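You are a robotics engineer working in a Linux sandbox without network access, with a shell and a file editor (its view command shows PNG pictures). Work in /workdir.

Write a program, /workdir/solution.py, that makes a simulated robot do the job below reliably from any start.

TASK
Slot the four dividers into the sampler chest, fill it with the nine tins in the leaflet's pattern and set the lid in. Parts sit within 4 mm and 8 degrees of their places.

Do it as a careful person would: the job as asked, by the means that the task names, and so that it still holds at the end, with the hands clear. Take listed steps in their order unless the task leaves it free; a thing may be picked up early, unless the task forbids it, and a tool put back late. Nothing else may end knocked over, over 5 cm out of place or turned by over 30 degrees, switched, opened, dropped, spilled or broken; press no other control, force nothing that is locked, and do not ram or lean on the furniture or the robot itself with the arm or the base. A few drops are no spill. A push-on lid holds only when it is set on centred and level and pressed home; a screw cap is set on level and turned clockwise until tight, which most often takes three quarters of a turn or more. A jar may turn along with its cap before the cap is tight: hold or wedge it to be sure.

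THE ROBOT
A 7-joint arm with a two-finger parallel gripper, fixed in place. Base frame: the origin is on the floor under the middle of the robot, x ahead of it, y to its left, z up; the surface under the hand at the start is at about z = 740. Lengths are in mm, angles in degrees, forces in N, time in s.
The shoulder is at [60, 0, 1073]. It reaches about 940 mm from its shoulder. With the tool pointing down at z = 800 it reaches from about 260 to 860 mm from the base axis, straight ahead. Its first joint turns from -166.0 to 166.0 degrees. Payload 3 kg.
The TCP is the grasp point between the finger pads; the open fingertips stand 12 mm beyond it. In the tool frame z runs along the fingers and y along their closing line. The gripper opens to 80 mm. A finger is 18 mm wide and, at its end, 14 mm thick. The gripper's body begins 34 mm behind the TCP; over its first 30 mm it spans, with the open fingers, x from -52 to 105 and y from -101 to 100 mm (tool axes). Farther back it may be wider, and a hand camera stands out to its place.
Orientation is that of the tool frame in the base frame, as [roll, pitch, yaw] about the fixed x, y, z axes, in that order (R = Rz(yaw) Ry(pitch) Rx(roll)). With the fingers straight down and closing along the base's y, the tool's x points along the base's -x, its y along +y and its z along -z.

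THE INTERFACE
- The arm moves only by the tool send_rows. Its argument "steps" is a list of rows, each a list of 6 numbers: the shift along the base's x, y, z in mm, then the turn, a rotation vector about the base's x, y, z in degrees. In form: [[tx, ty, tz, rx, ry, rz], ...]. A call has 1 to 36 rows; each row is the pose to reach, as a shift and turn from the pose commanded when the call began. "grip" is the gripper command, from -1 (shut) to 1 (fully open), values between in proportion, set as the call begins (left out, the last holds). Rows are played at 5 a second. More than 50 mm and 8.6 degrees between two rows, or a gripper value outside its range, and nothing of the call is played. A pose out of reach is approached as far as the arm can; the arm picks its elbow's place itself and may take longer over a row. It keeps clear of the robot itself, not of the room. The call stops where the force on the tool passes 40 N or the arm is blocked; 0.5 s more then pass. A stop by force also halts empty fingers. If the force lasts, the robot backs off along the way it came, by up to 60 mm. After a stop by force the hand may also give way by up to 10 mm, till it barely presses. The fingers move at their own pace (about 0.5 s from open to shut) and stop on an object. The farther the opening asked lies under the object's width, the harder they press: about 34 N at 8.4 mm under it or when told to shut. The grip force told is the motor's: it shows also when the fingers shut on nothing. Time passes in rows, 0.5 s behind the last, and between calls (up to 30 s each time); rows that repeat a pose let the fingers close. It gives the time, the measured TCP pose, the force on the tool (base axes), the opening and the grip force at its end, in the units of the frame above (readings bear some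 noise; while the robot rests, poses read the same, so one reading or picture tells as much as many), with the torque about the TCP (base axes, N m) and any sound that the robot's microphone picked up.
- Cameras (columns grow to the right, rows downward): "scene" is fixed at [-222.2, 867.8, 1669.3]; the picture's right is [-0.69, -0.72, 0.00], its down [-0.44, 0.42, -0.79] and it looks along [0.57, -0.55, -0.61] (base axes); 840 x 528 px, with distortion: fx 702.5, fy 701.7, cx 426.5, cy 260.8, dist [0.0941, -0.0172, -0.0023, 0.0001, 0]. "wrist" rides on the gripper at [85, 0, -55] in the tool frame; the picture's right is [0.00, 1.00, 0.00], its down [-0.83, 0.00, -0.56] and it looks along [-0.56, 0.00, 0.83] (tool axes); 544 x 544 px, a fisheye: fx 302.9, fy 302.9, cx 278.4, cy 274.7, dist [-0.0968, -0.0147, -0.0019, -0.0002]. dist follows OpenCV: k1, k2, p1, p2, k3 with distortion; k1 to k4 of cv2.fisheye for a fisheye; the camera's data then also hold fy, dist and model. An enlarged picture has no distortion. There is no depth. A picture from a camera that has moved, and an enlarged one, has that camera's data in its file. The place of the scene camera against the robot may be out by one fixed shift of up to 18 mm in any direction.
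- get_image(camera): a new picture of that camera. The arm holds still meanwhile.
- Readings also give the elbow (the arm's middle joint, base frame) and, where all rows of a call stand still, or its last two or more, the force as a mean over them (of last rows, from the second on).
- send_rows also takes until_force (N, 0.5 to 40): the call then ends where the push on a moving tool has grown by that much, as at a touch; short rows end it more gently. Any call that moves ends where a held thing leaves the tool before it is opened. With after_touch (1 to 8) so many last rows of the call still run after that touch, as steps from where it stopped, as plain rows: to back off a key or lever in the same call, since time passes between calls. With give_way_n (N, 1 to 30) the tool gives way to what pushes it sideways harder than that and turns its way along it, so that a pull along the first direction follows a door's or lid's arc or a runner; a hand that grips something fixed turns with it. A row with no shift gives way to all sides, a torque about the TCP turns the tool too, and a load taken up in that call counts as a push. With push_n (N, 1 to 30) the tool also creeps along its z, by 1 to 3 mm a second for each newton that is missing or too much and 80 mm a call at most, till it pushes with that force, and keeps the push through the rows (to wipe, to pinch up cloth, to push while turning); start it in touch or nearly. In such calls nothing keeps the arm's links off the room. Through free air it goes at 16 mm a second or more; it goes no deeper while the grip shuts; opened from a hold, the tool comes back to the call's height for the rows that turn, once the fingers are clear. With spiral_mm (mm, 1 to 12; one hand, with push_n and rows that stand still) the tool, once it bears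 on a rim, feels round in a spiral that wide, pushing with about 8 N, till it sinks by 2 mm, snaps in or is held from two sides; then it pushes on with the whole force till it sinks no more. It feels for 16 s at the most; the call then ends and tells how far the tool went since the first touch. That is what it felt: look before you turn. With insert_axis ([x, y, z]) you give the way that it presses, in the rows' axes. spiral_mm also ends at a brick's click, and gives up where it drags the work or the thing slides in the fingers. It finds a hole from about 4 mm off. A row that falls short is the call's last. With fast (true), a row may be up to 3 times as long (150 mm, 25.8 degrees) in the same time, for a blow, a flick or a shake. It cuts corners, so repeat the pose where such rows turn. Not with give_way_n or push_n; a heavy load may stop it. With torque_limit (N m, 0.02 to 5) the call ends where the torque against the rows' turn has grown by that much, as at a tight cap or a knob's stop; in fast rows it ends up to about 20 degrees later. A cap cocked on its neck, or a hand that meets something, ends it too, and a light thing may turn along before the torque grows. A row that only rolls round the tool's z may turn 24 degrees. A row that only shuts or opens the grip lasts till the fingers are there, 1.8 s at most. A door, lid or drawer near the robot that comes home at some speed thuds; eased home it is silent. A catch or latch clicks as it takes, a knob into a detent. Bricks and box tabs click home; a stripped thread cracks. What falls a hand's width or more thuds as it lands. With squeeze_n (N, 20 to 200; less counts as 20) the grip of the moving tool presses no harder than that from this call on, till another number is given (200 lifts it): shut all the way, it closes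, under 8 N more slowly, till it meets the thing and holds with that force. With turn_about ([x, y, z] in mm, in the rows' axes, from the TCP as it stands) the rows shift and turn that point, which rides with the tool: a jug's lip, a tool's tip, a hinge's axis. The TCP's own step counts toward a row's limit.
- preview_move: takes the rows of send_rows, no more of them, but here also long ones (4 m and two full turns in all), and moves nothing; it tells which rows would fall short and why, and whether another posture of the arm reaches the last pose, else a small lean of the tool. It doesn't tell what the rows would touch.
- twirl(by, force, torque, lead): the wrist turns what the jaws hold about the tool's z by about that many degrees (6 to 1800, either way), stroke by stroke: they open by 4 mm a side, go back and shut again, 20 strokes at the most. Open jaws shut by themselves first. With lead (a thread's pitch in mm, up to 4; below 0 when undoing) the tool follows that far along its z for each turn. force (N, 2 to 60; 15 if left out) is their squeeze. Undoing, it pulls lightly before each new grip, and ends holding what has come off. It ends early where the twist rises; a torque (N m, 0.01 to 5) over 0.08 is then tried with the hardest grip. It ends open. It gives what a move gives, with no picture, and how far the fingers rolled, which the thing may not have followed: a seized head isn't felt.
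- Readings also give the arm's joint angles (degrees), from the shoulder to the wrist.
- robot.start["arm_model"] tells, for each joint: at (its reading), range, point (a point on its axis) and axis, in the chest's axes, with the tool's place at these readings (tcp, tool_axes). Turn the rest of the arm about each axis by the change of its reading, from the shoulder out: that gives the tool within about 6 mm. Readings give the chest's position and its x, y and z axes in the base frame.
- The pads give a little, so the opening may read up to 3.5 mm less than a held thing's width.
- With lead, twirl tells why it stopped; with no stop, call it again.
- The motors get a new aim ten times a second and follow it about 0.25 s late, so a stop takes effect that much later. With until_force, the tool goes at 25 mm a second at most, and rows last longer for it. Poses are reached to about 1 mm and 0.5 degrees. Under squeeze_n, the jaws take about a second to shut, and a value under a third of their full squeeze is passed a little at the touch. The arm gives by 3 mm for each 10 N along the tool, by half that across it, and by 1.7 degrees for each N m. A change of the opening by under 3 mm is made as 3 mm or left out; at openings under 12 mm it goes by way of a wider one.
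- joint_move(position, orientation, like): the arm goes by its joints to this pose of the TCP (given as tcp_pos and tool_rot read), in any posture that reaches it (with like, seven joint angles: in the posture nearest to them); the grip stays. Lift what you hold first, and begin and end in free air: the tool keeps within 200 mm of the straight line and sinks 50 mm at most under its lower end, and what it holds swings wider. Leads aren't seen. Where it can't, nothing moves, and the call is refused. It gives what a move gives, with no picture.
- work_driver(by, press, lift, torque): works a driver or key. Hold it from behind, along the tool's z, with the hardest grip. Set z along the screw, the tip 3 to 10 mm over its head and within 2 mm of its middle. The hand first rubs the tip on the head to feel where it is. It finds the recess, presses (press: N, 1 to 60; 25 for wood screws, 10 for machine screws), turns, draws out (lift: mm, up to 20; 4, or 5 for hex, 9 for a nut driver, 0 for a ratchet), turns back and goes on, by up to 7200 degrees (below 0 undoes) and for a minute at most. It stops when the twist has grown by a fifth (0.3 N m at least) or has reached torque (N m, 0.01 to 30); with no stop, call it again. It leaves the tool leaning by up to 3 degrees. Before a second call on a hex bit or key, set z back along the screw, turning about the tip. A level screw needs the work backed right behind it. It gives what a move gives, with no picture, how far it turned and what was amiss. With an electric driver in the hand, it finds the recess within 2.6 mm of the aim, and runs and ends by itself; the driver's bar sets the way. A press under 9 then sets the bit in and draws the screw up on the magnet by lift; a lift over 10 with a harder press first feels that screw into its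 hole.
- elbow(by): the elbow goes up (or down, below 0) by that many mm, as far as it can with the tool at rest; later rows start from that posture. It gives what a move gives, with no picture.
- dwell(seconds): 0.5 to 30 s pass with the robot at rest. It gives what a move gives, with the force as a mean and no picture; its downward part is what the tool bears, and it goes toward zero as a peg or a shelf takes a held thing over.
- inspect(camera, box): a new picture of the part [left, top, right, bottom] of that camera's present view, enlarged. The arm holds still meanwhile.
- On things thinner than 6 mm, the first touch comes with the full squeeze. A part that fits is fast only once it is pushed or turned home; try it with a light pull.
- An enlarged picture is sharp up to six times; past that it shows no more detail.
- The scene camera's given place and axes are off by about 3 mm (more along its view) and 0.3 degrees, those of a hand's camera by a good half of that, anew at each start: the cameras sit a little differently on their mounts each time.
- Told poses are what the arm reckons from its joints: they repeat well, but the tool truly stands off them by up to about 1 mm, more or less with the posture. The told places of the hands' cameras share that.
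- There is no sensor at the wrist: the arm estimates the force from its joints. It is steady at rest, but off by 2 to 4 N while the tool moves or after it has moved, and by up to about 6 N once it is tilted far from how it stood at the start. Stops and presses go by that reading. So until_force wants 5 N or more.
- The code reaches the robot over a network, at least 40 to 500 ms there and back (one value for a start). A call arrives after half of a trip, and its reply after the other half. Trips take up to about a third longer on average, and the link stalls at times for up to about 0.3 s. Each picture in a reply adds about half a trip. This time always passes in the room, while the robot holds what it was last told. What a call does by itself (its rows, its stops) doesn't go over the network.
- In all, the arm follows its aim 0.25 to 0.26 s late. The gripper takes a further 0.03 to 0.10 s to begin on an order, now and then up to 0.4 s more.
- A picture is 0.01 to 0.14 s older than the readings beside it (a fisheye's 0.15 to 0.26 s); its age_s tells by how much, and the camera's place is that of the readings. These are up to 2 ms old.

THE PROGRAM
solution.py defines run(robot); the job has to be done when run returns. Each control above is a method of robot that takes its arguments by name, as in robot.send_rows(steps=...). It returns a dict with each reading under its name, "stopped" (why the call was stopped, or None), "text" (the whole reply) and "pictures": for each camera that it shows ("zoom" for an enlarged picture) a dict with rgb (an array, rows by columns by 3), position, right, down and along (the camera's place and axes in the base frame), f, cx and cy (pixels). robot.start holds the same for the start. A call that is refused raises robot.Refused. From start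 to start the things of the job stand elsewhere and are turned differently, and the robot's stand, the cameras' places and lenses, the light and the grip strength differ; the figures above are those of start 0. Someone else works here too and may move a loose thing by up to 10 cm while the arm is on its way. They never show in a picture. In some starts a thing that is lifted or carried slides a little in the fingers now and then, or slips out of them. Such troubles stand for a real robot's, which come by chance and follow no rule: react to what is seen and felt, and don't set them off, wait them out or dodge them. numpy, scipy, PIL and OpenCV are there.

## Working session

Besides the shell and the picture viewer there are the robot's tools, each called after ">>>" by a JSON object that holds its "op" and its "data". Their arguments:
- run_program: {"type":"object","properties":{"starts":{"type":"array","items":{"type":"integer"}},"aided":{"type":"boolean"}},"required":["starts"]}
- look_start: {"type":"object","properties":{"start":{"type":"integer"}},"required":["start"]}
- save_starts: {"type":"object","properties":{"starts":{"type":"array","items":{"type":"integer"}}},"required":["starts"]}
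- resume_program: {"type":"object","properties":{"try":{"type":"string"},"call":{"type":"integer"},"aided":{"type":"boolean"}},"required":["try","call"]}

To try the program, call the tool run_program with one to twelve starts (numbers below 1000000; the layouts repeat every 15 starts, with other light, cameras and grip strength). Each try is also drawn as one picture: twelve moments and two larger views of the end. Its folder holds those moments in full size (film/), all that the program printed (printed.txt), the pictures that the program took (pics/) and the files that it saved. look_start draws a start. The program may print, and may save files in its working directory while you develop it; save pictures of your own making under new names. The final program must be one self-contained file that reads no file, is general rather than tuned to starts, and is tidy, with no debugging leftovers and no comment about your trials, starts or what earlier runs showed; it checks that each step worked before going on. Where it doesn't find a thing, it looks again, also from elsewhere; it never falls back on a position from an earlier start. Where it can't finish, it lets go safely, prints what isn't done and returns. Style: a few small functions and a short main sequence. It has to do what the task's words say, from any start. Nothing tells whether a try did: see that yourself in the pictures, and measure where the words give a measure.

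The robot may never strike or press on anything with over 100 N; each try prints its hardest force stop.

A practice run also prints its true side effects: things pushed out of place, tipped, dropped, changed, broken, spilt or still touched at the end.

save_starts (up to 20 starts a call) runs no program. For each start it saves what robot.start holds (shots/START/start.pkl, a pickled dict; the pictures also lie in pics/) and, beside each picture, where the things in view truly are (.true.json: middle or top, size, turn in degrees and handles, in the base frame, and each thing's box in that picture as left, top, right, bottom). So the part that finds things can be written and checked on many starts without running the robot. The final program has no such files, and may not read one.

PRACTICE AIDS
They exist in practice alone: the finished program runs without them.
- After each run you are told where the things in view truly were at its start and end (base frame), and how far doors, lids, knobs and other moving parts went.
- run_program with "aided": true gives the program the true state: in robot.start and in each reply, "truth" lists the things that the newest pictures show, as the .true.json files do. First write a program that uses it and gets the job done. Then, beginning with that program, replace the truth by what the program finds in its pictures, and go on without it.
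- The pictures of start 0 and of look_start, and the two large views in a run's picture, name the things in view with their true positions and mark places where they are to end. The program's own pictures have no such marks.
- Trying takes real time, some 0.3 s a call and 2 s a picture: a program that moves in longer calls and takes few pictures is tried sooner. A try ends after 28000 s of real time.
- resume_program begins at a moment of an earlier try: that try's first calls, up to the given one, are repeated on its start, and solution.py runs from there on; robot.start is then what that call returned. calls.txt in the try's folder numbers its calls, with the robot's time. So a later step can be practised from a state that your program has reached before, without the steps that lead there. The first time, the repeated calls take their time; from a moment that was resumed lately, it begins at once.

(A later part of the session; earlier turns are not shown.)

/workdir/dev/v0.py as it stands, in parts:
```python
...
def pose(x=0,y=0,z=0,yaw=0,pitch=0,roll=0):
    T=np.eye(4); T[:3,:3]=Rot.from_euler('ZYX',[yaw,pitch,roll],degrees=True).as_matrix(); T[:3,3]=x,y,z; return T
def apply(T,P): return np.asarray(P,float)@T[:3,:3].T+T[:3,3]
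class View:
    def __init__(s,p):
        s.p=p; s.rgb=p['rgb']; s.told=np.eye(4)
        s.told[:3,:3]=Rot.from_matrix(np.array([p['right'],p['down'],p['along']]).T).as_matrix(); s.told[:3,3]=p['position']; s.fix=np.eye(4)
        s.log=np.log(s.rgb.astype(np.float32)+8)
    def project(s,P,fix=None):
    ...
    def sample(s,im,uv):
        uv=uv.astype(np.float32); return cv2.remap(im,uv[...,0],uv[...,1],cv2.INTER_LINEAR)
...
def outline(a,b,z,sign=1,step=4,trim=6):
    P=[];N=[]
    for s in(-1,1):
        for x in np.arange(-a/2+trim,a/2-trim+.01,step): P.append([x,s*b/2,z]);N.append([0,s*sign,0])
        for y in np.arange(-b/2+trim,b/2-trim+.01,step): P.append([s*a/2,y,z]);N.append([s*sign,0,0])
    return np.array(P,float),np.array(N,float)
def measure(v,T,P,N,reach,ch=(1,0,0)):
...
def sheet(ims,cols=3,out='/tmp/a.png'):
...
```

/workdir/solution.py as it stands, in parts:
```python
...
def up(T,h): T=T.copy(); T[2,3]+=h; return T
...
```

```bash
cd /workdir; head -64 runs/005_start0/printed.txt | cut -c1-150; cd dev; python3 -c "
from v0 import *
L=pickle.load(open('../runs/005_start0/log.pkl','rb'))
print([(i,l[0]) for i,l in enumerate(L)][:40])
sheet([L[i][3]['rgb'] for i in (0,1,2,4,5,18,27,29,31)])
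"
```

```text
DIVIDER 20.3
go [537.3 430.5 908. ] err [-0.1  0.7  0.4] [ 0.1 -0.1 -0. ] F [1.1, -1.0, 0.0] gap 24.4 0.0 t 3.1  []
go [537.3 430.5 838. ] err [ 0.  -0.1  0. ] [ 0.1 -0.1 -0. ] F [1.1, -1.4, -0.2] gap 24.4 0.1 t 4.4  []
go [537.3 430.5 798. ] err [-0.1 -0.4 -0.1] [ 0.2  -0.11 -0.1 ] F [1.4, -2.1, 0.4] gap 24.4 0.1 t 7.2  []
go [537.3 430.5 798. ] err [-0.1 -0.4  0.1] [ 0.1 -0.1 -0.1] F [1.4, -2.1, 0.3] gap 2.5 33.9 t 8.4  [('mean force', [1.41, -1.97, 0.41])]
go [537.3 430.5 818. ] err [-0.2 -0.7  0. ] [ 0.1 -0.1 -0.1] F [1.9, -0.7, -1.0] gap 2.5 33.9 t 10.3  []
go [537.3 430.5 888. ] err [-0.5 -0.5 -0.2] [ 0.1 -0.1 -0.1] F [0.9, -1.8, 1.3] gap 2.5 33.7 t 11.5  []
go [612.3 201.9 886. ] err [ 0.2 -0.4  0. ] [-0.1  -0.01 -0.25] F [1.6, -0.6, 0.8] gap 2.5 33.7 t 13.8  []
go [612.3 201.9 872. ] err [-0.2 -0.3  0.4] [-0.2  -0.03 -0.25] F [0.9, -0.7, 0.3] gap 2.5 33.6 t 14.9  []
go [612.3 201.9 846. ] err [-0.3  0.1 -0.3] [-0.2  -0.03 -0.25] F [2.4, -2.1, 0.7] gap 2.5 34.4 t 18.6  []
go [612.3 201.9 816. ] err [-0.  -0.3  0.2] [-0.2  -0.03 -0.25] F [0.3, -1.1, 0.8] gap 2.5 34.1 t 21.0  []
go [612.3 201.9 793. ] err [ 0.4 -0.2  2.1] [ 0.1   0.01 -0.25] F [-1.4, -2.5, 5.4] gap 2.5 34.0 t 23.4  []
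go [612.3 201.9 793. ] err [ 0.3 -0.4  0.1] [ 0.   -0.   -0.25] F [0.0, -2.0, 2.0] gap 20.5 0.0 t 24.5  [('mean force', [-0.58, -1.95, 3.08])]
go [612.3 201.9 876. ] err [-0.3 -0.6  0.3] [ 0.1   0.01 -0.25] F [0.7, -0.8, 0.9] gap 20.5 0.0 t 26.1  []
DIVIDER 60.6
go [577.6 429.5 908. ] err [-0.5  0.2 -0.1] [-0.1  0.1 -0.1] F [1.1, -1.6, 1.5] gap 24.6 0.1 t 28.7  []
go [577.6 429.5 838. ] err [-0.3 -0.1  0.6] [0.  0.1 0.1] F [0.2, -2.2, 0.7] gap 24.6 0.0 t 30.1  []
go [577.6 429.5 798. ] err [-0.3 -0.2  0.4] [0.  0.1 0.1] F [0.9, -0.7, -0.6] gap 24.6 0.1 t 32.9  []
go [577.6 429.5 798. ] err [-0.2 -0.2  0.6] [0.  0.1 0.1] F [0.9, -0.8, -0.4] gap 2.5 33.4 t 34.0  [('mean force', [0.83, -0.71, -0.57])]
go [577.6 429.5 818. ] err [-0.3 -0.3 -0.4] [0.  0.1 0.1] F [1.4, -0.5, -0.2] gap 2.5 33.8 t 35.9  []
go [577.6 429.5 888. ] err [-0.5 -0.2  0.1] [0.  0.1 0.1] F [1.8, -1.5, 0.4] gap 2.5 34.3 t 37.1  []
go [566.3 195.3 886. ] err [-0.9  0.2 -0.4] [-0.14  0.28  0.05] F [-0.5, 0.2, 0.9] gap 2.5 33.6 t 39.2  []
go [566.3 195.3 872. ] err [ 0.  -0.3  0. ] [ 0.23 -0.17 -0.05] F [0.5, -0.6, -1.0] gap 2.5 34.1 t 40.4  []
go [566.3 195.3 846. ] err [ 0.  -0.7  0.2] [ 0.23 -0.17 -0.05] F [1.2, -0.8, -0.4] gap 2.5 34.3 t 44.1  []
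go [566.3 195.3 816. ] err [ 0.6 -0.2  0.6] [ 0.11 -0.08 -0.05] F [1.2, -1.3, 1.4] gap 2.5 34.4 t 46.5  []
go [566.3 195.3 793. ] err [0.4 0.2 2.2] [ 0.11 -0.08 -0.05] F [0.0, -2.1, 6.8] gap 2.5 34.0 t 48.9  []
go [566.3 195.3 793. ] err [0.4 0.2 2.2] [ 0.21 -0.07 -0.05] F [1.3, -1.9, 2.2] gap 20.5 0.0 t 50.5  [('mean force', [1.14, -2.03, 2.1])]
go [566.3 195.3 876. ] err [-0.5 -0.2  0.2] [ 0.21 -0.07 -0.05] F [0.2, -1.3, 2.1] gap 20.5 0.1 t 52.0  []
DIVIDER -20.3
go [496.7 431.5 908. ] err [-0.   0.5  0. ] [-0.01 -0.3   0.  ] F [-0.1, -0.4, -0.3] gap 24.6 0.1 t 54.6  []
go [496.7 431.5 838. ] err [-0.2 -0.3 -0.3] [-0.1 -0.1  0. ] F [1.2, 0.1, 1.0] gap 24.6 0.0 t 55.9  []
go [496.7 431.5 798. ] err [-0.  -0.4  0.2] [-0.1 -0.2  0. ] F [0.9, -0.5, 2.0] gap 24.6 0.0 t 58.7  []
go [496.7 431.5 798. ] err [ 0.1 -0.5  0.3] [-0.1 -0.2  0. ] F [1.0, -0.6, 1.9] gap 2.5 33.9 t 59.9  [('mean force', [0.96, -0.53, 1.85])]
go [496.7 431.5 818. ] err [-0.2 -0.8 -0.2] [-0.1 -0.1  0. ] F [1.6, -0.8, -0.6] gap 2.5 34.2 t 61.8  []
go [496.7 431.5 888. ] err [-0.4 -0.6 -0.1] [-0.1 -0.1  0. ] F [1.6, -1.8, -1.5] gap 2.5 34.3 t 63.0  []
go [593.3 170.6 886. ] err [-0.6 -0.3 -0.1] [-0.1  -0.01  0.25] F [0.8, -0.7, 0.8] gap 2.5 33.9 t 66.0  []
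go [593.3 170.6 872. ] err [ 0.3 -0.3 -0.2] [-0.11  0.08  0.15] F [-0.4, -0.8, -0.1] gap 2.5 34.4 t 67.2  []
go [593.3 170.6 846. ] err [0.3 0.2 0.4] [-0.11  0.08  0.15] F [0.8, -1.1, 0.8] gap 2.5 34.6 t 70.9  []
go [593.3 170.6 816. ] err [ 0.3 -0.5  0.1] [-0.11  0.08  0.15] F [-0.7, -0.5, 1.5] gap 2.5 34.6 t 73.3  []
go [593.3 170.6 793. ] err [ 0.6 -0.   2.2] [-0.11  0.08  0.15] F [0.0, -1.9, 5.7] gap 2.5 34.3 t 75.7  []
go [593.3 170.6 793. ] err [ 0.6 -0.   2.2] [-0.11  0.08  0.15] F [0.8, -1.4, 2.2] gap 19.6 0.0 t 77.3  [('mean force', [0.8, -1.41, 2.17])]
go [593.3 170.6 876. ] err [-0.4 -0.  -0.3] [-0.1  -0.01  0.15] F [0.5, -0.9, 1.4] gap 19.6 0.0 t 78.9  []
DIVIDER -60.5
go [456.5 432.5 908. ] err [-0.2 -0.2  0.5] [-0.11 -0.3   0.  ] F [1.2, -1.3, 0.8] gap 23.7 0.1 t 82.3  []
go [456.5 432.5 838. ] err [ 0.2 -0.1  0.1] [-0.01 -0.3  -0.2 ] F [0.8, -2.3, 0.8] gap 23.7 0.0 t 83.7  []
go [456.5 432.5 798. ] err [-0.1 -0.4 -0.2] [-0.01 -0.3  -0.2 ] F [1.3, -1.0, 2.3] gap 23.7 0.0 t 86.6  []
go [456.5 432.5 798. ] err [ 0.1 -0.4  0. ] [-0.01 -0.3  -0.2 ] F [1.6, -0.8, 2.4] gap 2.5 34.0 t 87.7  [('mean force', [1.32, -0.82, 2.27])]
go [456.5 432.5 818. ] err [-0.4 -0.4 -0.2] [-0.01 -0.3  -0.2 ] F [1.5, -1.4, 0.9] gap 2.5 34.4 t 89.7  []
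go [456.5 432.5 888. ] err [-0.  -0.1 -0.2] [-0.01 -0.2  -0.2 ] F [1.0, -0.6, 0.3] gap 2.5 33.7 t 90.8  []
go [585.3 226.6 886. ] err [ 0.  -0.6  0.5] [ 0.01 -0.1  -0.05] F [1.1, -0.5, 1.3] gap 2.5 34.0 t 93.8  []
go [585.3 226.6 872. ] err [0.1 0.  0.5] [-0.18 -0.13  0.05] F [1.3, -1.3, 0.6] gap 2.5 33.8 t 95.0  []
go [585.3 226.6 846. ] err [ 0.3 -0.3  0.2] [-0.18 -0.13  0.05] F [0.2, -1.2, 0.3] gap 2.5 34.0 t 98.8  []
go [585.3 226.6 816. ] err [0.1 0.1 0.5] [-0.18 -0.13  0.05] F [1.5, -2.0, 1.0] gap 2.5 33.8 t 101.2  []
go [585.3 226.6 793. ] err [ 0.  -0.5  2. ] [-0.18 -0.13  0.05] F [-1.6, -1.2, 4.3] gap 2.5 33.6 t 103.5  []
go [585.3 226.6 793. ] err [-0.1 -0.6  1.9] [-0.18 -0.13  0.05] F [-0.1, -0.8, 0.7] gap 19.6 0.1 t 104.9  [('mean force', [-0.06, -0.89, 0.69])]
go [585.3 226.6 876. ] err [0.1 0.2 0.5] [-0.18 -0.13  0.05] F [0.3, -1.0, -0.3] gap 19.6 0.1 t 106.5  []
TIN 0
go [768.  95. 910.] err [ 0.1 -0.1  0.1] [ 0.01  0.1  -0.1 ] F [0.8, -1.1, 0.4] gap 80.0 0.2 t 109.0  []
go [768.  95. 855.] err [ 0.  -0.4 -0.5] [-0.1   0.01 -0.2 ] F [1.1, -1.3, 1.2] gap 80.0 0.0 t 110.4  []
go [768.  95. 800.] err [ 0.  -0.1  0.4] [-0.1   0.01 -0.2 ] F [-0.8, -0.7, 1.8] gap 80.0 0.0 t 113.8  []
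go [768.  95. 800.] err [-0.1 -0.2  0.4] [-0.1   0.01 -0.2 ] F [-0.8, -0.7, 1.5] gap 39.1 34.0 t 115.1  [('mean force', [-0.88, -0.73, 1.46])]
go [768.  95. 900.] err [-0.8  0.1 -0.4] [-0.19  0.12 -0.2 ] F [0.8, -1.9, -0.3] gap 39.1 33.9 t 116.9  []
go [535.3 247.9 900. ] err [-0.5 -0.   0.3] [ 0.2   0.03 -0.35] F [0.4, -2.5, 1.0] gap 39.1 34.1 t 120.6  []
go [535.3 247.9 880. ] err [ 0.  -0.1 -0.1] [0.2  0.03 0.15] F [0.3, -0.2, -0.1] gap 39.1 34.1 t 121.8  []
[(0, 'pre'), (1, 'held0'), (2, 'held0'), (3, 'held1'), (4, 'held1'), (5, 'chest'), (6, 'after'), (7, 'pre'), (8, 'held0'), (9, 'held0'), (10, 'held1'), (11, 'held1'), (12, 'chest'), (13, 'after'), (14, 'pre'), (15, 'held0'), (16, 'held0'), (17, 'held1'), (18, 'held1'), (19, 'chest'), (20, 'after'), (21, 'pre'), (22, 'held0'), (23, 'held0'), (24, 'held1'), (25, 'held1'), (26, 'chest'), (27, 'after'), (28, 'tin'), (29, 'tinheld0'), (30, 'tinheld1'), (31, 'tinheld1'), (32, 'after'), (33, 'tin'), (34, 'tinheld0'), (35, 'tinheld1'), (36, 'tinheld1'), (37, 'after'), (38, 'tin'), (39, 'tinheld0')]
```

View /tmp/a.png

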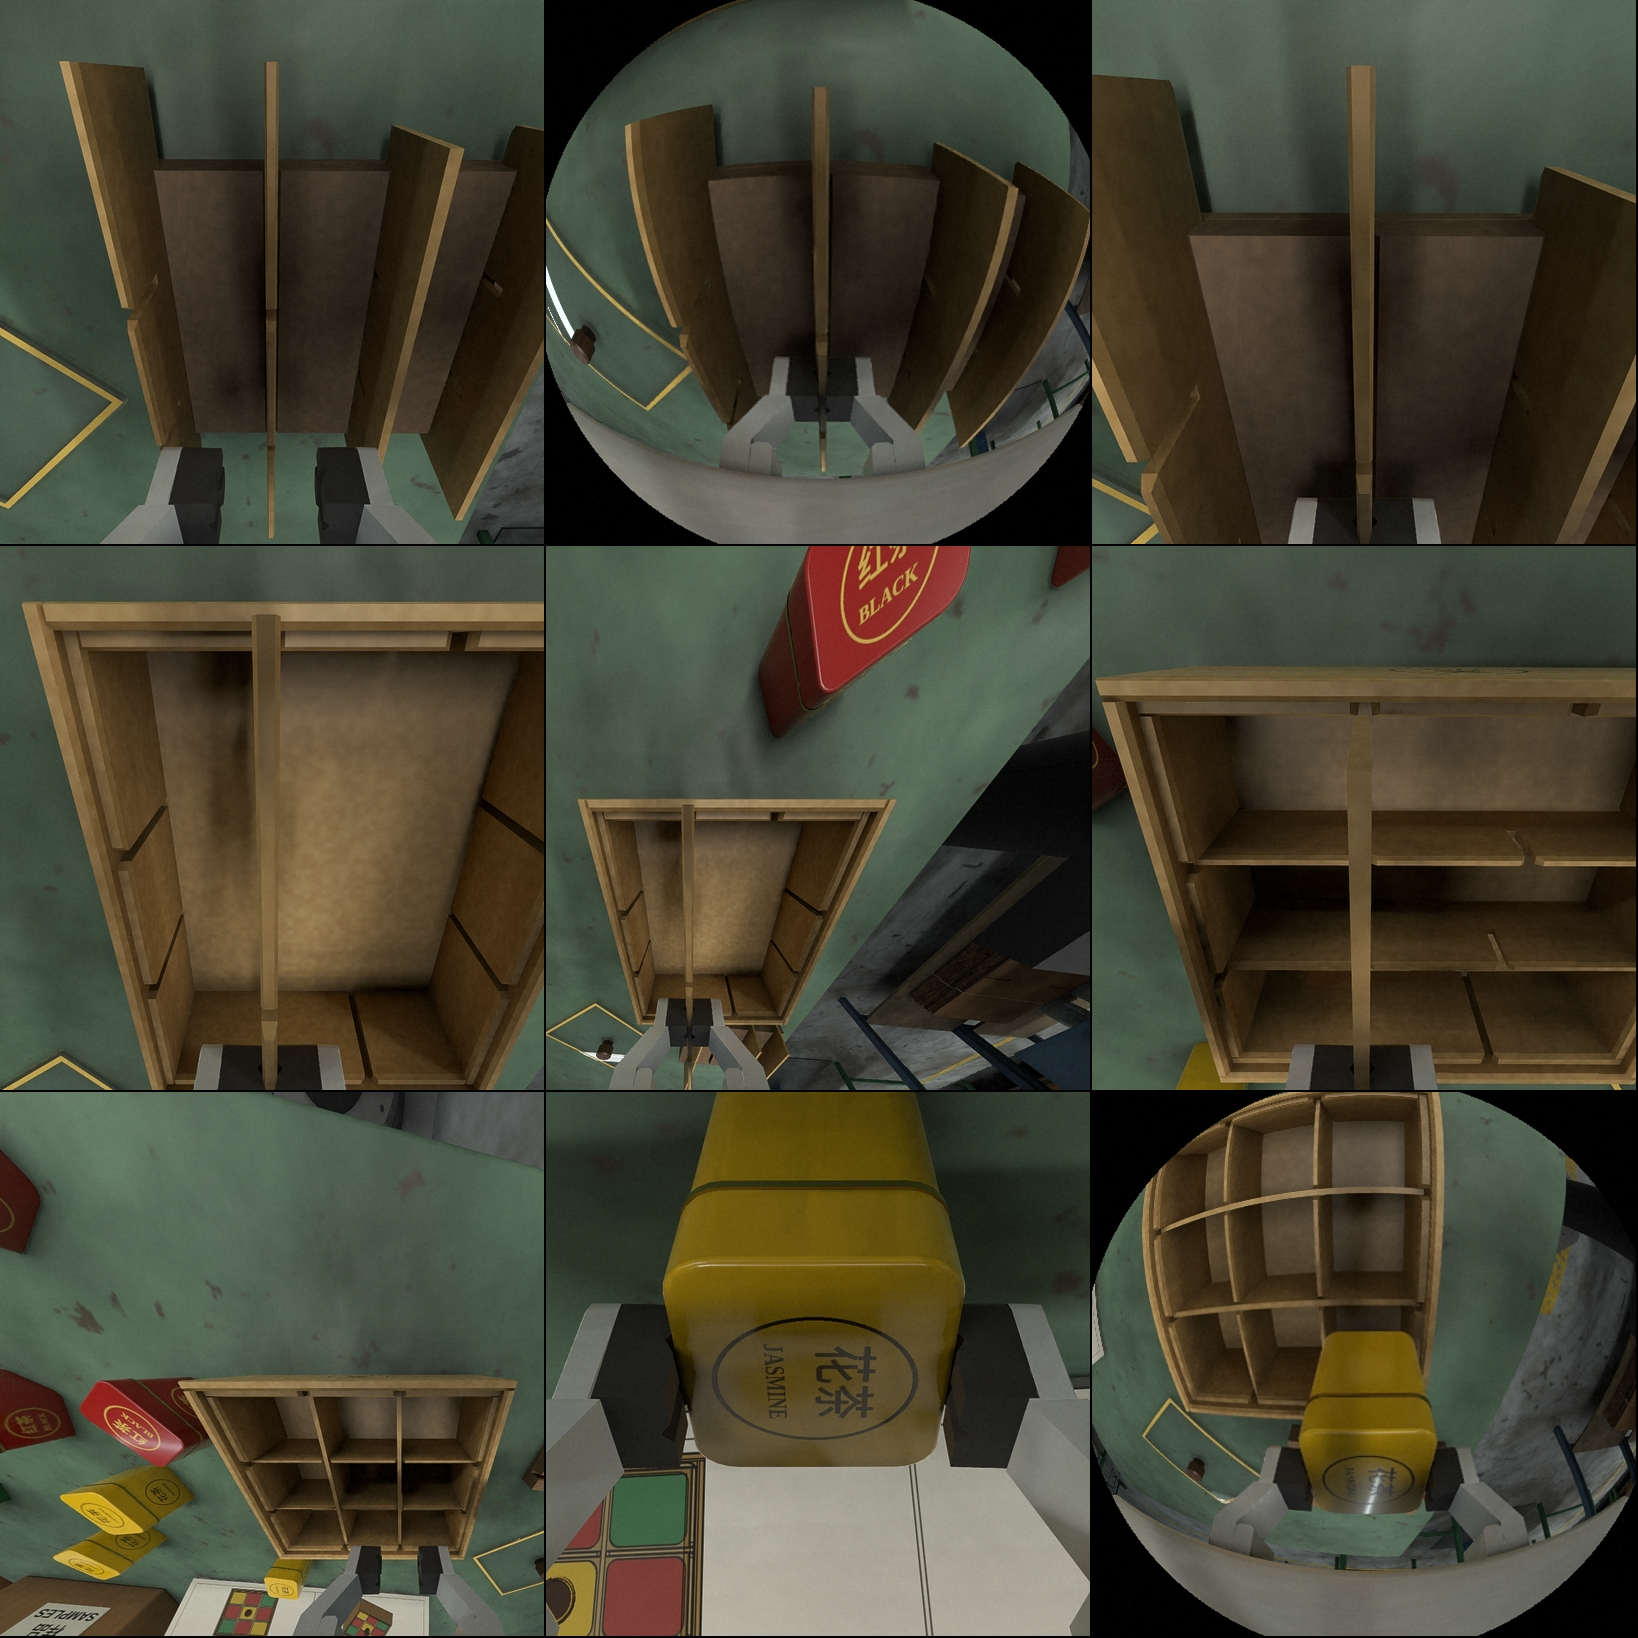

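```bash
cd /workdir/dev; cat > t4.py <<'E'
from v0 import *
import glob
for f in sorted(glob.glob('../runs/004*/log.pkl')):
    L=pickle.load(open(f,'rb')); V=[View(l[3]) for l in L[:3]]
    tr={tuple(t['centre']):t for l in L for t in l[2]}
    lg=V[1].log[60:330,100:440].reshape(-1,3); ch=lg[:,[0,2]]-lg[:,[1]]
    g=(ch[:,0]<-0.12)&(ch[:,1]<0.0); tab=np.median(ch[g],0); tl=np.median(lg[g,1])
    print(f[-16:-8],'table',tab.round(2),int(np.exp(tl)),'sd',ch[g].std(0).round(2))
    def col(v,P):
        s=v.sample(v.log,v.project(P)[None])[0]; s=np.median(s,0); return np.r_[s[[0,2]]-s[1]-tab,s[1]-tl]
    o=[]
    for t in tr.values():
        T=pose(*t['centre'],t['yaw'])
        if 'tin' in t['name']:
            P=apply(T,[[x,y,29] for x in(-19,19) for y in(-12,0,12)]); S=apply(T,[[x,y,-5] for x in(-5,5) for y in(-5,0,5)])
            v=V[0] if np.abs(V[0].project(P[0])[0]-272)<np.abs(V[1].project(P[0])[0]-272) else V[1]
            o.append('%5.2f %5.2f/%5.2f %5.2f'%(*col(v,P)[:2],*col(v,S)[:2]))
        if 'chest'==t['name'][-5:]: print('   chest floor',col(V[1],apply(T,[[0,0,-30],[5,5,-30]])).round(2),'wall',col(V[1],apply(T,[[0,72,0],[5,72,0]])).round(2),col(V[1],apply(T,[[0,-72,0],[5,-72,0]])).round(2),'leaflet',(lambda s:np.r_[s[[0,2]]-s[1]-tab,s[1]-tl])(np.percentile(V[1].log[330:420,230:330].reshape(-1,3),70,axis=0)).round(2),'floor',(lambda s:np.r_[s[[0,2]]-s[1]-tab,s[1]-tl])(np.median(V[2].log[60:120,380:430].reshape(-1,3),axis=0)).round(2))
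    print('   ',' | '.join(sorted(o,key=lambda s:float(s[12:17]))))
E
python3 t4.py
```

```text
_start16 table [-0.18 -0.15] 92 sd [0.06 0.06]
   chest floor [ 0.36 -0.26  0.39] wall [ 0.36 -0.23  0.29] [ 0.45 -0.41 -0.09] leaflet [0.2  0.09 0.61] floor [0.12 0.13 0.01]
    -0.68 -0.38/-0.26 -0.47 | -0.06 -0.04/ 0.09 -0.05 |  0.25 -0.08/ 0.25 -0.06 |  0.34 -0.64/ 0.33 -0.51 |  0.36 -1.37/ 0.36 -1.28 |  0.85  0.11/ 0.43 -0.03 |  1.34  0.06/ 0.85 -0.14 |  1.34 -0.05/ 1.28 -0.03 |  1.43 -0.03/ 1.42 -0.01
_start17 table [-0.21 -0.15] 81 sd [0.07 0.05]
   chest floor [ 0.37 -0.22  0.17] wall [ 0.38 -0.2   0.11] [ 0.45 -0.42 -0.15] leaflet [0.19 0.08 0.63] floor [0.14 0.12 0.  ]
    -0.62 -0.35/-0.30 -0.35 | -0.31 -0.18/-0.01 -0.25 |  0.33 -0.47/ 0.32 -0.24 |  0.33 -0.48/ 0.32 -0.35 |  0.37 -1.02/ 0.39 -1.13 |  1.20  0.02/ 0.68 -0.34 |  1.13  0.08/ 0.85 -0.03 |  1.44  0.04/ 1.12 -0.11 |  1.43 -0.01/ 1.34 -0.06
_start18 table [-0.18 -0.17] 101 sd [0.07 0.07]
   chest floor [ 0.37 -0.17  0.31] wall [ 0.45 -0.37 -0.04] [ 0.36 -0.11  0.17] leaflet [0.21 0.1  0.68] floor [0.16 0.14 0.09]
    -0.39 -0.23/-0.12 -0.32 | -0.30 -0.26/-0.00 -0.30 |  0.33 -0.36/ 0.33 -0.30 |  0.33 -1.07/ 0.37 -1.43 |  0.54  0.09/ 0.37  0.09 |  0.32 -1.12/ 0.39 -1.60 |  0.92  0.02/ 0.70 -0.07 |  1.02  0.02/ 1.01 -0.19 |  1.22 -0.01/ 1.09 -0.14
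_start21 table [-0.16 -0.18] 96 sd [0.03 0.03]
   chest floor [ 0.4  -0.22  0.09] wall [ 0.38 -0.2  -0.  ] [ 0.47 -0.39 -0.25] leaflet [0.21 0.1  0.59] floor [ 0.15  0.16 -0.06]
    -0.18 -0.18/-0.03 -0.18 | -0.06 -0.04/ 0.07 -0.06 |  0.34 -0.44/ 0.32 -0.30 |  0.31 -1.04/ 0.37 -1.19 |  0.37 -1.24/ 0.38 -1.55 |  0.61  0.15/ 0.48  0.08 |  0.96  0.09/ 0.80  0.07 |  1.49  0.01/ 0.81 -0.40 |  1.47  0.09/ 1.08 -0.22
_start23 table [-0.22 -0.18] 89 sd [0.05 0.05]
   chest floor [ 0.38 -0.22  0.16] wall [ 0.37 -0.26  0.12] [ 0.45 -0.38  0.08] leaflet [0.2  0.09 0.69] floor [ 0.14  0.13 -0.11]
    -0.41 -0.24/-0.10 -0.25 | -0.45 -0.27/-0.09 -0.38 |  0.29 -0.17/ 0.20  0.09 |  0.29 -0.16/ 0.28 -0.11 |  0.38 -1.45/ 0.37 -1.46 |  1.36  0.09/ 0.67 -0.33 |  1.45  0.03/ 1.11  0.02 |  1.47 -0.05/ 1.27  0.05 |  1.38 -0.02/ 1.30 -0.05
_start24 table [-0.2  -0.11] 102 sd [0.07 0.05]
   chest floor [ 0.35 -0.24  0.32] wall [ 0.32 -0.24 -0.06] [ 0.46 -0.35 -0.14] leaflet [0.2  0.09 0.64] floor [ 0.13  0.14 -0.03]
    -0.61 -0.33/-0.20 -0.40 |  0.16  0.08/ 0.20  0.09 |  0.31 -0.30/ 0.22  0.04 |  0.31 -0.41/ 0.30 -0.28 |  0.38 -1.46/ 0.37 -1.47 |  0.74  0.13/ 0.56  0.03 |  0.98  0.11/ 0.58 -0.14 |  1.42  0.03/ 0.92 -0.29 |  1.57  0.04/ 1.26 -0.19
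_start26 table [-0.15 -0.13] 100 sd [0.07 0.06]
   chest floor [ 0.4  -0.2   0.14] wall [ 0.38 -0.26 -0.17] [ 0.48 -0.38 -0.25] leaflet [0.22 0.1  0.62] floor [0.16 0.14 0.  ]
    -0.67 -0.37/-0.45 -0.28 | -0.06 -0.04/ 0.12 -0.06 |  0.38 -1.39/ 0.38 -1.33 |  0.39 -1.47/ 0.39 -1.59 |  0.45  0.14/ 0.39  0.10 |  0.38 -1.42/ 0.41 -1.50 |  0.64  0.15/ 0.49  0.03 |  1.29 -0.02/ 0.79 -0.46 |  1.51  0.00/ 1.05 -0.28
_start28 table [-0.18 -0.12] 80 sd [0.06 0.05]
   chest floor [ 0.34 -0.14  0.57] wall [ 0.35 -0.13  0.41] [ 0.46 -0.35  0.05] leaflet [0.2  0.09 0.72] floor [0.14 0.14 0.14]
    -0.55 -0.32/-0.18 -0.33 | -0.51 -0.30/-0.14 -0.36 |  0.39 -1.42/ 0.39 -1.27 |  0.39 -1.35/ 0.39 -1.37 |  0.40 -1.48/ 0.40 -1.54 |  0.54  0.15/ 0.45  0.06 |  0.82  0.12/ 0.60 -0.06 |  1.19  0.09/ 0.81 -0.15 |  1.35 -0.00/ 1.32  0.04
```

```bash
cd /workdir/dev; cat > t5.py <<'E'
from v0 import *
L=pickle.load(open('../runs/003_start0/log.pkl','rb'))
S=[l for l in L if l[0][:3] in('low','par','gro','top') and l[3]['f']>200]
V=[View(l[3]) for l in S]; tags=[l[0]+('F' if 'dist' in l[3] else '') for l in S]
P,N=outline(184.5,154.5,72)
x=np.array([589.3,198.6,740,-81.85,.27,.56,1.36,-.15,.16,.07, 0,0,0,0,0])
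for reach in(1.5,1.5):
    for v in V: v.fix=pose(*x[4:10])
    M=[measure(v,pose(*x[:4]),P,N,reach) for v in V]
    def res(x,sep=False):
        r=[((v.project(apply(pose(*x[:4]),(P+N*x[14])[m[0]]),pose(*x[4:10]))+(x[12:14] if 'dist' in v.p else x[10:12])-m[1][m[0]])*m[2][m[0]]).sum(1)*150/v.p['f'] for v,m in zip(V,M)]
        return r if sep else np.concatenate(r+[[(x[2]-740)*10]])
    x=least_squares(res,x,loss='cauchy',f_scale=.3).x
    print(x.round(2))
print([(t,len(r),float(np.median(abs(r)).round(2))) for t,r in zip(tags,res(x,True)) if len(r)])
E
python3 t5.py
```

```text
[ 5.8943e+02  1.9867e+02  7.4000e+02 -8.1990e+01  2.7000e-01  4.2000e-01
  2.0600e+00 -4.0000e-02  7.0000e-02  6.0000e-02 -4.2000e-01 -2.0000e-02
 -6.0000e-01 -2.3000e-01 -1.7000e-01]
[ 5.8942e+02  1.9868e+02  7.4000e+02 -8.1980e+01  2.5000e-01  4.4000e-01
  2.0500e+00 -4.0000e-02  8.0000e-02  6.0000e-02 -4.1000e-01  2.0000e-02
 -5.8000e-01 -2.0000e-01 -1.6000e-01]
[('top8F', 160, 0.14), ('part0', 52, 0.1), ('part1', 24, 0.02), ('part2', 29, 0.02), ('part3', 26, 0.08), ('part5', 20, 0.04), ('part6', 63, 0.11), ('part7', 24, 0.01), ('part8', 28, 0.02), ('low8F', 150, 0.18), ('low8', 150, 0.21), ('groove8', 13, 0.11), ('top98F', 137, 0.17), ('low98F', 154, 0.12), ('low98', 155, 0.17), ('groove98', 13, 0.07), ('top188F', 141, 0.13), ('low188F', 148, 0.1), ('low188', 150, 0.18), ('top-82F', 138, 0.14), ('low-82F', 157, 0.15), ('low-82', 156, 0.11)]
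```

```bash
mkdir -p /workdir/src; cd /workdir/src; cat > a_geometry.py <<'E'
"""Assembles the tea sampler chest: four dividers, nine tins in the leaflet's pattern, the lid.

Poses are 4x4 matrices in the base frame (mm, degrees). A part's frame lies in the middle of its
foot, x along its length and z up. The hand's frame lies at the TCP, with z back along the
fingers, y along their closing line and x pointing away from the hand camera.
"""
import itertools
from dataclasses import dataclass

import cv2
import numpy as np
from scipy import fft, ndimage, optimize
from scipy.spatial.transform import Rotation

TABLE = 740.0
SHOULDER = np.array([60.0, 0.0, 1073.0])

CHEST = (184.3, 154.3, 72.0)
CHEST_FLOOR, CHEST_LEDGE = 5.0, 66.0
CELL_PITCH = (56.5, 46.5)
TIN = (50.0, 40.0, 58.0)
LONG, SHORT = (173.0, 3.0, 52.0), (143.0, 3.0, 52.0)
RACK, RACK_FLOOR = (120.0, 150.0, 22.0), 8.0
RACK_SLOTS = ((20.0, LONG), (60.0, LONG), (-20.0, SHORT), (-60.0, SHORT))
LID, KNOB_WIDTH = (173.0, 143.0, 30.0), 25.0
SHEET, SHEET_LEAN = (423.0, 303.0), 30.0


class Mishap(Exception):
    """A step did not go as planned; the text says what was seen or felt."""


# ---------------------------------------------------------------- poses

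def pose(x=0.0, y=0.0, z=0.0, yaw=0.0, pitch=0.0, roll=0.0):
    T = np.eye(4)
    T[:3, :3] = Rotation.from_euler("ZYX", [yaw, pitch, roll], degrees=True).as_matrix()
    T[:3, 3] = x, y, z
    return T


def numbers(T):
    """The six arguments of pose() that give T."""
    return np.r_[T[:3, 3], Rotation.from_matrix(T[:3, :3]).as_euler("ZYX", degrees=True)]


def apply(T, points):
    return np.asarray(points, float) @ T[:3, :3].T + T[:3, 3]


def between(A, B):
    """Pose B as seen from pose A."""
    return np.linalg.inv(A) @ B


def raised(T, height):
    return pose(z=height) @ T


def apart(A, B):
    """Distance and angle between two poses."""
    D = between(A, B)
    return np.linalg.norm(D[:3, 3]), np.degrees(Rotation.from_matrix(D[:3, :3]).magnitude())


def bearing(point):
    return np.degrees(np.arctan2(point[1] - SHOULDER[1], point[0] - SHOULDER[0]))


def radial(distance, direction, z):
    """A pose at this distance and bearing from the arm's first joint, facing outward."""
    return pose(*SHOULDER[:2], z, direction) @ pose(distance)


def lattice(xs, ys, zs):
    return np.array(list(itertools.product(xs, ys, zs)), float)


def corners(T, size, margin=0.0):
    x, y = size[0] / 2 + margin, size[1] / 2 + margin
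    return apply(T, lattice((-x, 0, x), (-y, 0, y), (0, size[2])))

E
cat > b_vision.py <<'E'

# ---------------------------------------------------------------- pictures

class View:
    """A picture of the hand camera; mount corrects the camera's told pose."""

    def __init__(self, picture, mount):
        self.lens, self.mount = picture, mount
        axes = np.array([picture["right"], picture["down"], picture["along"]]).T
        self.told = pose(*picture["position"])
        self.told[:3, :3] = Rotation.from_matrix(axes).as_matrix()
        self.tones = np.log(picture["rgb"].astype(np.float32) + 8) if "rgb" in picture else None

    def rays(self, points):
        q = apply(np.linalg.inv(self.told @ self.mount), points)
        return q[..., :2] / np.maximum(q[..., 2:], 1e-3)

    def pixels(self, points):
        xy = self.rays(points)
        if self.lens.get("model") == "fisheye":
            r = np.maximum(np.linalg.norm(xy, axis=-1, keepdims=True), 1e-9)
            angle = np.arctan(r)
            xy = xy * angle * np.polyval([*self.lens["dist"][::-1], 1], angle ** 2) / r
        return xy * self.lens["f"] + [self.lens["cx"] - 0.5, self.lens["cy"] - 0.5]

    def sees(self, points):
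        """Which points lie in the picture, inside the lens circle and clear of the palm."""
        xy, uv = self.rays(points), self.pixels(points)
        inside = ((uv > 1) & (uv < np.array(self.tones.shape[1::-1]) - 2)).all(-1)
        return inside & (np.linalg.norm(xy, axis=-1) < 1.7) & (xy[..., 1] < 0.85)

    def sample(self, points):
        """Logarithmic RGB at a two-dimensional array of points."""
        uv = np.clip(self.pixels(points), -9, 9999).astype(np.float32)
        return cv2.remap(self.tones, uv, None, cv2.INTER_LINEAR, borderMode=cv2.BORDER_REPLICATE)


def raster(T, half_x, half_y, step):
    """A grid of points in the plane of T."""
    x, y = np.meshgrid(np.arange(-half_x, half_x, step), np.arange(-half_y, half_y, step))
    return apply(T, np.stack([x, y, 0 * x], -1))


# ---------------------------------------------------------------- edge models
# A model is an array of edge samples, each of four vectors: its point, the way across the edge,
# the way along it, and the tint that falls off across it (zero: any change of colour counts).

ANY, WOOD, GOLD = (0, 0, 0), (1, 0, 0), (1, 0.3, -0.6)
RING_TINT = {"red": (0, 1, 0), "green": (1, 0, 0), "yellow": (-0.7, -0.7, 0)}


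def edge(start, end, across, tint, step=3.0):
    way = np.subtract(end, start)
    length = np.linalg.norm(way)
    return np.array([[point, across, way / length, tint]
                     for point in np.linspace(start, end, int(length / step) + 2)], float)


def outline(length, width, z, tint, sign=1, trim=6.0, step=3.0):
    x, y = length / 2, width / 2
    sides = [(edge((trim - x, s * y, z), (x - trim, s * y, z), (0, s * sign, 0), tint, step),
              edge((s * x, trim - y, z), (s * x, y - trim, z), (s * sign, 0, 0), tint, step))
             for s in (-1, 1)]
    return np.concatenate(sides[0] + sides[1])


def moved(T, model):
    turned = model[:, :3] @ T[:3, :3].T
    turned[:, 0] += T[:3, 3]
    return np.concatenate([turned, model[:, 3:]], 1)


def ring_model(colour):
    """The ring printed on a tin's top."""
    turns = np.radians(np.arange(0, 360, 7.5))
    return np.array([[(r * c, r * s, TIN[2]), (sign * c, sign * s, 0), (-s, c, 0), RING_TINT[colour]]
                     for r, sign in ((15.25, 1), (14.4, -1))
                     for c, s in zip(np.cos(turns), np.sin(turns))])


def divider_model(size, tint):
    """The top face of a divider: its two long edges and its ends."""
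    x, y, z = size[0] / 2, size[1] / 2, size[2]
    return np.concatenate(
        [edge((2 - x, s * y, z), (x - 2, s * y, z), (0, s, 0), tint) for s in (-1, 1)]
        + [edge((s * x, -0.5, z), (s * x, 0.5, z), (s, 0, 0), tint, 0.25) for s in (-1, 1)])


CHEST_RIM = outline(*CHEST, WOOD)
CHEST_BAND = np.concatenate([CHEST_RIM, outline(CHEST[0] - 10, CHEST[1] - 10, CHEST[2], WOOD, -1)])
LID_FRAME = np.concatenate([outline(171, 141, 4, GOLD), outline(163, 133, 4, GOLD, -1)])
TIN_TOP = outline(TIN[0], TIN[1], TIN[2] - 0.6, ANY, trim=8, step=1.5)


def sheet_model():
    """The border of the leaflet, whose frame lies in the middle of its foot."""
    border = outline(*SHEET, 0, (0.3, 0.3, 0.4), step=6)
    return moved(pose(roll=90 - SHEET_LEAN) @ pose(y=SHEET[1] / 2), border)


# ---------------------------------------------------------------- matching and fitting

def slope_field(views, points, tint):
    """Direction of the tint's fall over a raster as complex numbers, averaged over the views."""
    total, count = 0, 1e-3
    for view in views:
        tone = cv2.GaussianBlur(view.sample(points) @ np.float32(tint), (0, 0), 0.8)
        dy, dx = np.gradient(-tone)
        seen = ndimage.binary_erosion(view.sees(points), iterations=2)
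        total = total + seen * (dx + 1j * dy) / (np.hypot(dx, dy) + 0.03)
        count = count + seen
    return total / np.maximum(count, 1)


def match(views, model, T, half_x, half_y, step, yaws=(0,)):
    """Searches the plane of T for a flat model; gives the best pose and its score (0 to 1)."""
    size = np.abs(model[:, 0, :2]).max() * 1.5 + 2 * step
    points = raster(T @ pose(z=model[0, 0, 2]), half_x + size, half_y + size, step)
    shape = [fft.next_fast_len(n) for n in points.shape[:2]]
    field = fft.fft2(slope_field(views, points, model[0, 3]).astype(np.complex64), shape)
    rim, best = int(size / step), (-1.0, T)
    for yaw in yaws:
        turned = moved(pose(yaw=yaw), model)
        cells = np.round(turned[:, 0, 1::-1] / step).astype(int)
        kernel = np.zeros(shape, np.complex64)
        np.add.at(kernel, tuple(cells.T), turned[:, 1, 0] + 1j * turned[:, 1, 1])
        scores = fft.ifft2(field * fft.fft2(kernel).conj()).real / len(model)
        scores = scores[rim:points.shape[0] - rim, rim:points.shape[1] - rim]
        row, column = np.unravel_index(scores.argmax(), scores.shape)
        if scores[row, column] > best[0]:
            x, y = apply(np.linalg.inv(T), points[row + rim, column + rim])[:2]
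            best = float(scores[row, column]), T @ pose(x, y, 0, yaw)
    return best[1], best[0]


def find_edges(view, model, reach):
    """Looks across each edge sample; gives which are in view, their offsets and strengths."""
    offsets = np.linspace(-reach, reach, 41)
    points = model[:, :1] + offsets[:, None] * model[:, 1:2]
    pixel = np.linalg.norm(np.diff(view.pixels(points[:, 19:21]), axis=1), axis=-1)[:, 0]
    blur = np.clip(0.9 / np.median(pixel), 1, 5)
    slopes = -ndimage.gaussian_filter1d(view.sample(points), blur, 1, order=1, mode="nearest")
    tints = model[:, 3:]
    slopes = np.where(tints.any(2), (slopes * tints).sum(2), np.linalg.norm(slopes, axis=2))
    peak = (slopes * (1 - 0.3 * (offsets / reach) ** 2)).argmax(1).clip(1, 39)
    before, at, after = (slopes[np.arange(len(model)), peak + k] for k in (-1, 0, 1))
    fine = np.clip((after - before) / (4 * at - 2 * before - 2 * after + 1e-9), -1, 1)
    strength = np.where((peak > 1) & (peak < 39), at * blur * 2.5, 0)
    return view.sees(model[:, 0]), offsets[peak] + fine * reach / 20, strength


def edge_errors(view, model, T, reach):
    """Finds the model's edges; gives a function of the pose that tells how far off they lie."""
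    placed = moved(T, model)
    seen, offset, strength = find_edges(view, placed, reach)
    found = seen & (strength > 0.04)
    point, across, along = (placed[found, k] for k in range(3))
    point = point + offset[found, None] * across
    uv = view.pixels(point)
    normal = (view.pixels(point + 0.1 * along) - uv) @ [[0, 1], [-1, 0]]
    normal /= np.abs(((view.pixels(point + 0.1 * across) - uv) * normal).sum(1))[:, None] * 10 + 1e-9
    return lambda P: ((view.pixels(apply(P, model[found, 0])) - uv) * normal).sum(1), seen.sum()


def fit(views, model, T, give, reaches, about=None, mount_give=(0,) * 6):
    """Fits a pose to the edges in the views; gives it and the share of the edges that agree.

    give is how far each of the six pose numbers may plausibly be off, in the frame about.
    With mount_give the camera's seat on the hand is fitted as well.
    """
    about = T if about is None else about
    local, mount = between(about, T), views[0].mount
    spread = np.r_[give, mount_give]

    def posed(x):
        for view in views:
            view.mount = mount @ pose(*(x * spread)[6:])
        return about @ pose(*(x * spread)[:6]) @ local

    x = np.zeros(12)
    for reach in reaches:
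        measures, seen = zip(*(edge_errors(view, model, posed(x), reach) for view in views))

        def errors(x):
            P = posed(x)
            return np.concatenate([measure(P) for measure in measures] + [0.3 * x])

        x = optimize.least_squares(errors, x, loss="cauchy", f_scale=reach / 5, max_nfev=15).x
    agreeing = (np.abs(errors(x)[:-12]) < reaches[-1] / 3).sum()
    return posed(x), agreeing / max(sum(seen), 0.3 * len(model))


# ---------------------------------------------------------------- colours

def table_tone(views):
    """The table's colour, which all other colours are judged against."""
    tones = np.concatenate([view.tones[60:340:3, 100:440:3].reshape(-1, 3) for view in views])
    greenness = tones[:, 1] - (tones[:, 0] + tones[:, 2]) / 2
    return np.median(tones[greenness > np.percentile(greenness, 70)], axis=0)


def has_colour(tones, table, colour):
    red, green, blue = np.moveaxis(tones - table, -1, 0)
    warm, cool = red - green, blue - green
    return {"red": (warm > 0.62) & (cool > 0.25 - 0.65 * warm),
            "yellow": (warm > 0.15) & (warm < 0.65) & (cool < -0.7),
            "green": (warm < -0.12) & (cool < -0.1),
            "brown": (warm > 0.3) & (cool < 0.02)}[colour]


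def columns(views, points, colour, heights):
    """Over a raster: the share of views in which the column of these heights has the colour."""
    table, votes, count = table_tone(views), 0, 0
    for view in views:
        layers = [points + [0, 0, height] for height in heights]
        hits = np.mean([has_colour(view.sample(layer), table, colour) for layer in layers], 0)
        seen = view.sees(layers[0]) & view.sees(layers[-1])
        votes, count = votes + seen * (hits > 0.75), count + seen
    return votes / np.maximum(count, 1)

E
cat > ../dev/t6.py <<'E'
import sys,glob,pickle,time
exec(open('../src/a_geometry.py').read()+open('../src/b_vision.py').read())
from v0 import sheet
def wrap(a,p=180): return (a+p/2)%p-p/2
ims=[]
for f in sorted(glob.glob('../runs/004*/log.pkl')):
    L=pickle.load(open(f,'rb')); V=[View(l[3],np.eye(4)) for l in L[:3]]
    tr={tuple(t['centre']):t for l in L for t in l[2]}
    F=radial(640,bearing(L[1][1][:3,3]),TABLE); t0=time.time()
    def rep(name,T,s):
        t=min((t for t in tr.values() if name in t['name']),key=lambda t:np.hypot(*(T[:2,3]-t['centre'][:2])))
        return f"{name} {s:.2f} {(T[:2,3]-t['centre'][:2]).round(0)} {wrap(numbers(T)[3]-t['yaw']):.1f}"
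    o=[]
    T,s=match(V,CHEST_BAND,F,300,560,2,range(0,180,3)); o.append(rep('sampler chest',T,s))
    T,s=fit(V,CHEST_RIM,T,(5,5,0,3,0,0),(6,3)); o.append(rep('sampler chest',T,s)[13:])
    T,s=match(V,LID_FRAME,F,300,560,2,range(0,180,3)); o.append(rep('lid',T,s))
    R=np.concatenate([moved(pose(0,y,RACK_FLOOR),divider_model(sz,WOOD)) for y,sz in RACK_SLOTS])
    T,s=match(V,R,F,300,560,2,range(0,360,3)); T,s2=fit(V,R,T,(5,5,0,3,0,0),(6,3)); o.append(rep('long',T@pose(0,60),s)+f' {s2:.2f}')
    S=sheet_model(); foot=S[S[:,0,2]<1]
    P=raster(F,400,620,4)
    im=np.stack([columns(V,P,c,(12,25,38,50)) for c in('red','green','yellow')]+[columns(V,P,'brown',(20,45,70,95,120))],-1)
    im=np.clip(im@np.array([[255,0,0],[0,255,0],[255,255,0],[90,90,160]]),0,255).astype(np.uint8); ims.append(np.ascontiguousarray(im.transpose(1,0,2)[::-1,::-1]))
    print(f[-16:-8],' | '.join(o),round(time.time()-t0,1))
sheet(ims,4)
E
cd ../dev; python3 t6.py
```

```text
_start16 sampler chest 0.50 [-2. -0.] -0.9 |  0.55 [-2.  0.] 0.5 | lid 0.52 [-0.  0.] 1.1 | long 0.60 [-0.  1.] 0.0 0.52 2.3
_start17 sampler chest 0.55 [-1. -2.] 0.5 |  0.46 [ 1. -1.] -0.2 | lid 0.46 [ 3. -0.] 0.5 | long 0.53 [ 1. -1.] -0.2 0.75 2.1
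_start18 sampler chest 0.66 [-0. -3.] 0.1 |  0.78 [-0. -3.] -0.1 | lid 0.55 [ 2. -1.] 0.1 | long 0.65 [ 1. -2.] 0.1 0.62 2.1
_start21 sampler chest 0.60 [-0.  2.] 0.9 |  0.74 [0. 2.] -0.5 | lid 0.55 [1. 2.] -0.1 | long 0.60 [-0.  2.] -0.3 0.56 2.0
_start23 sampler chest 0.66 [ 0. -2.] 0.2 |  0.68 [ 0. -1.] -0.3 | lid 0.58 [ 2. -1.] 0.2 | long 0.65 [ 1. -0.] -0.5 0.73 2.1
_start24 sampler chest 0.52 [-0. -0.] -0.7 |  0.50 [0. 0.] 0.0 | lid 0.60 [-1.  1.] 0.3 | long 0.60 [1. 1.] 0.6 0.62 2.2
_start26 sampler chest 0.54 [ 1. -1.] -1.5 |  0.50 [-0.  1.] -0.1 | lid 0.54 [0. 1.] 0.5 | long 0.45 [-1. -0.] 0.4 0.50 2.2
_start28 sampler chest 0.62 [-0.  0.] 0.8 |  0.86 [-0.  1.] -0.7 | lid 0.62 [0. 0.] -1.2 | long 0.68 [-1. -1.] 0.0 0.62 2.0
```

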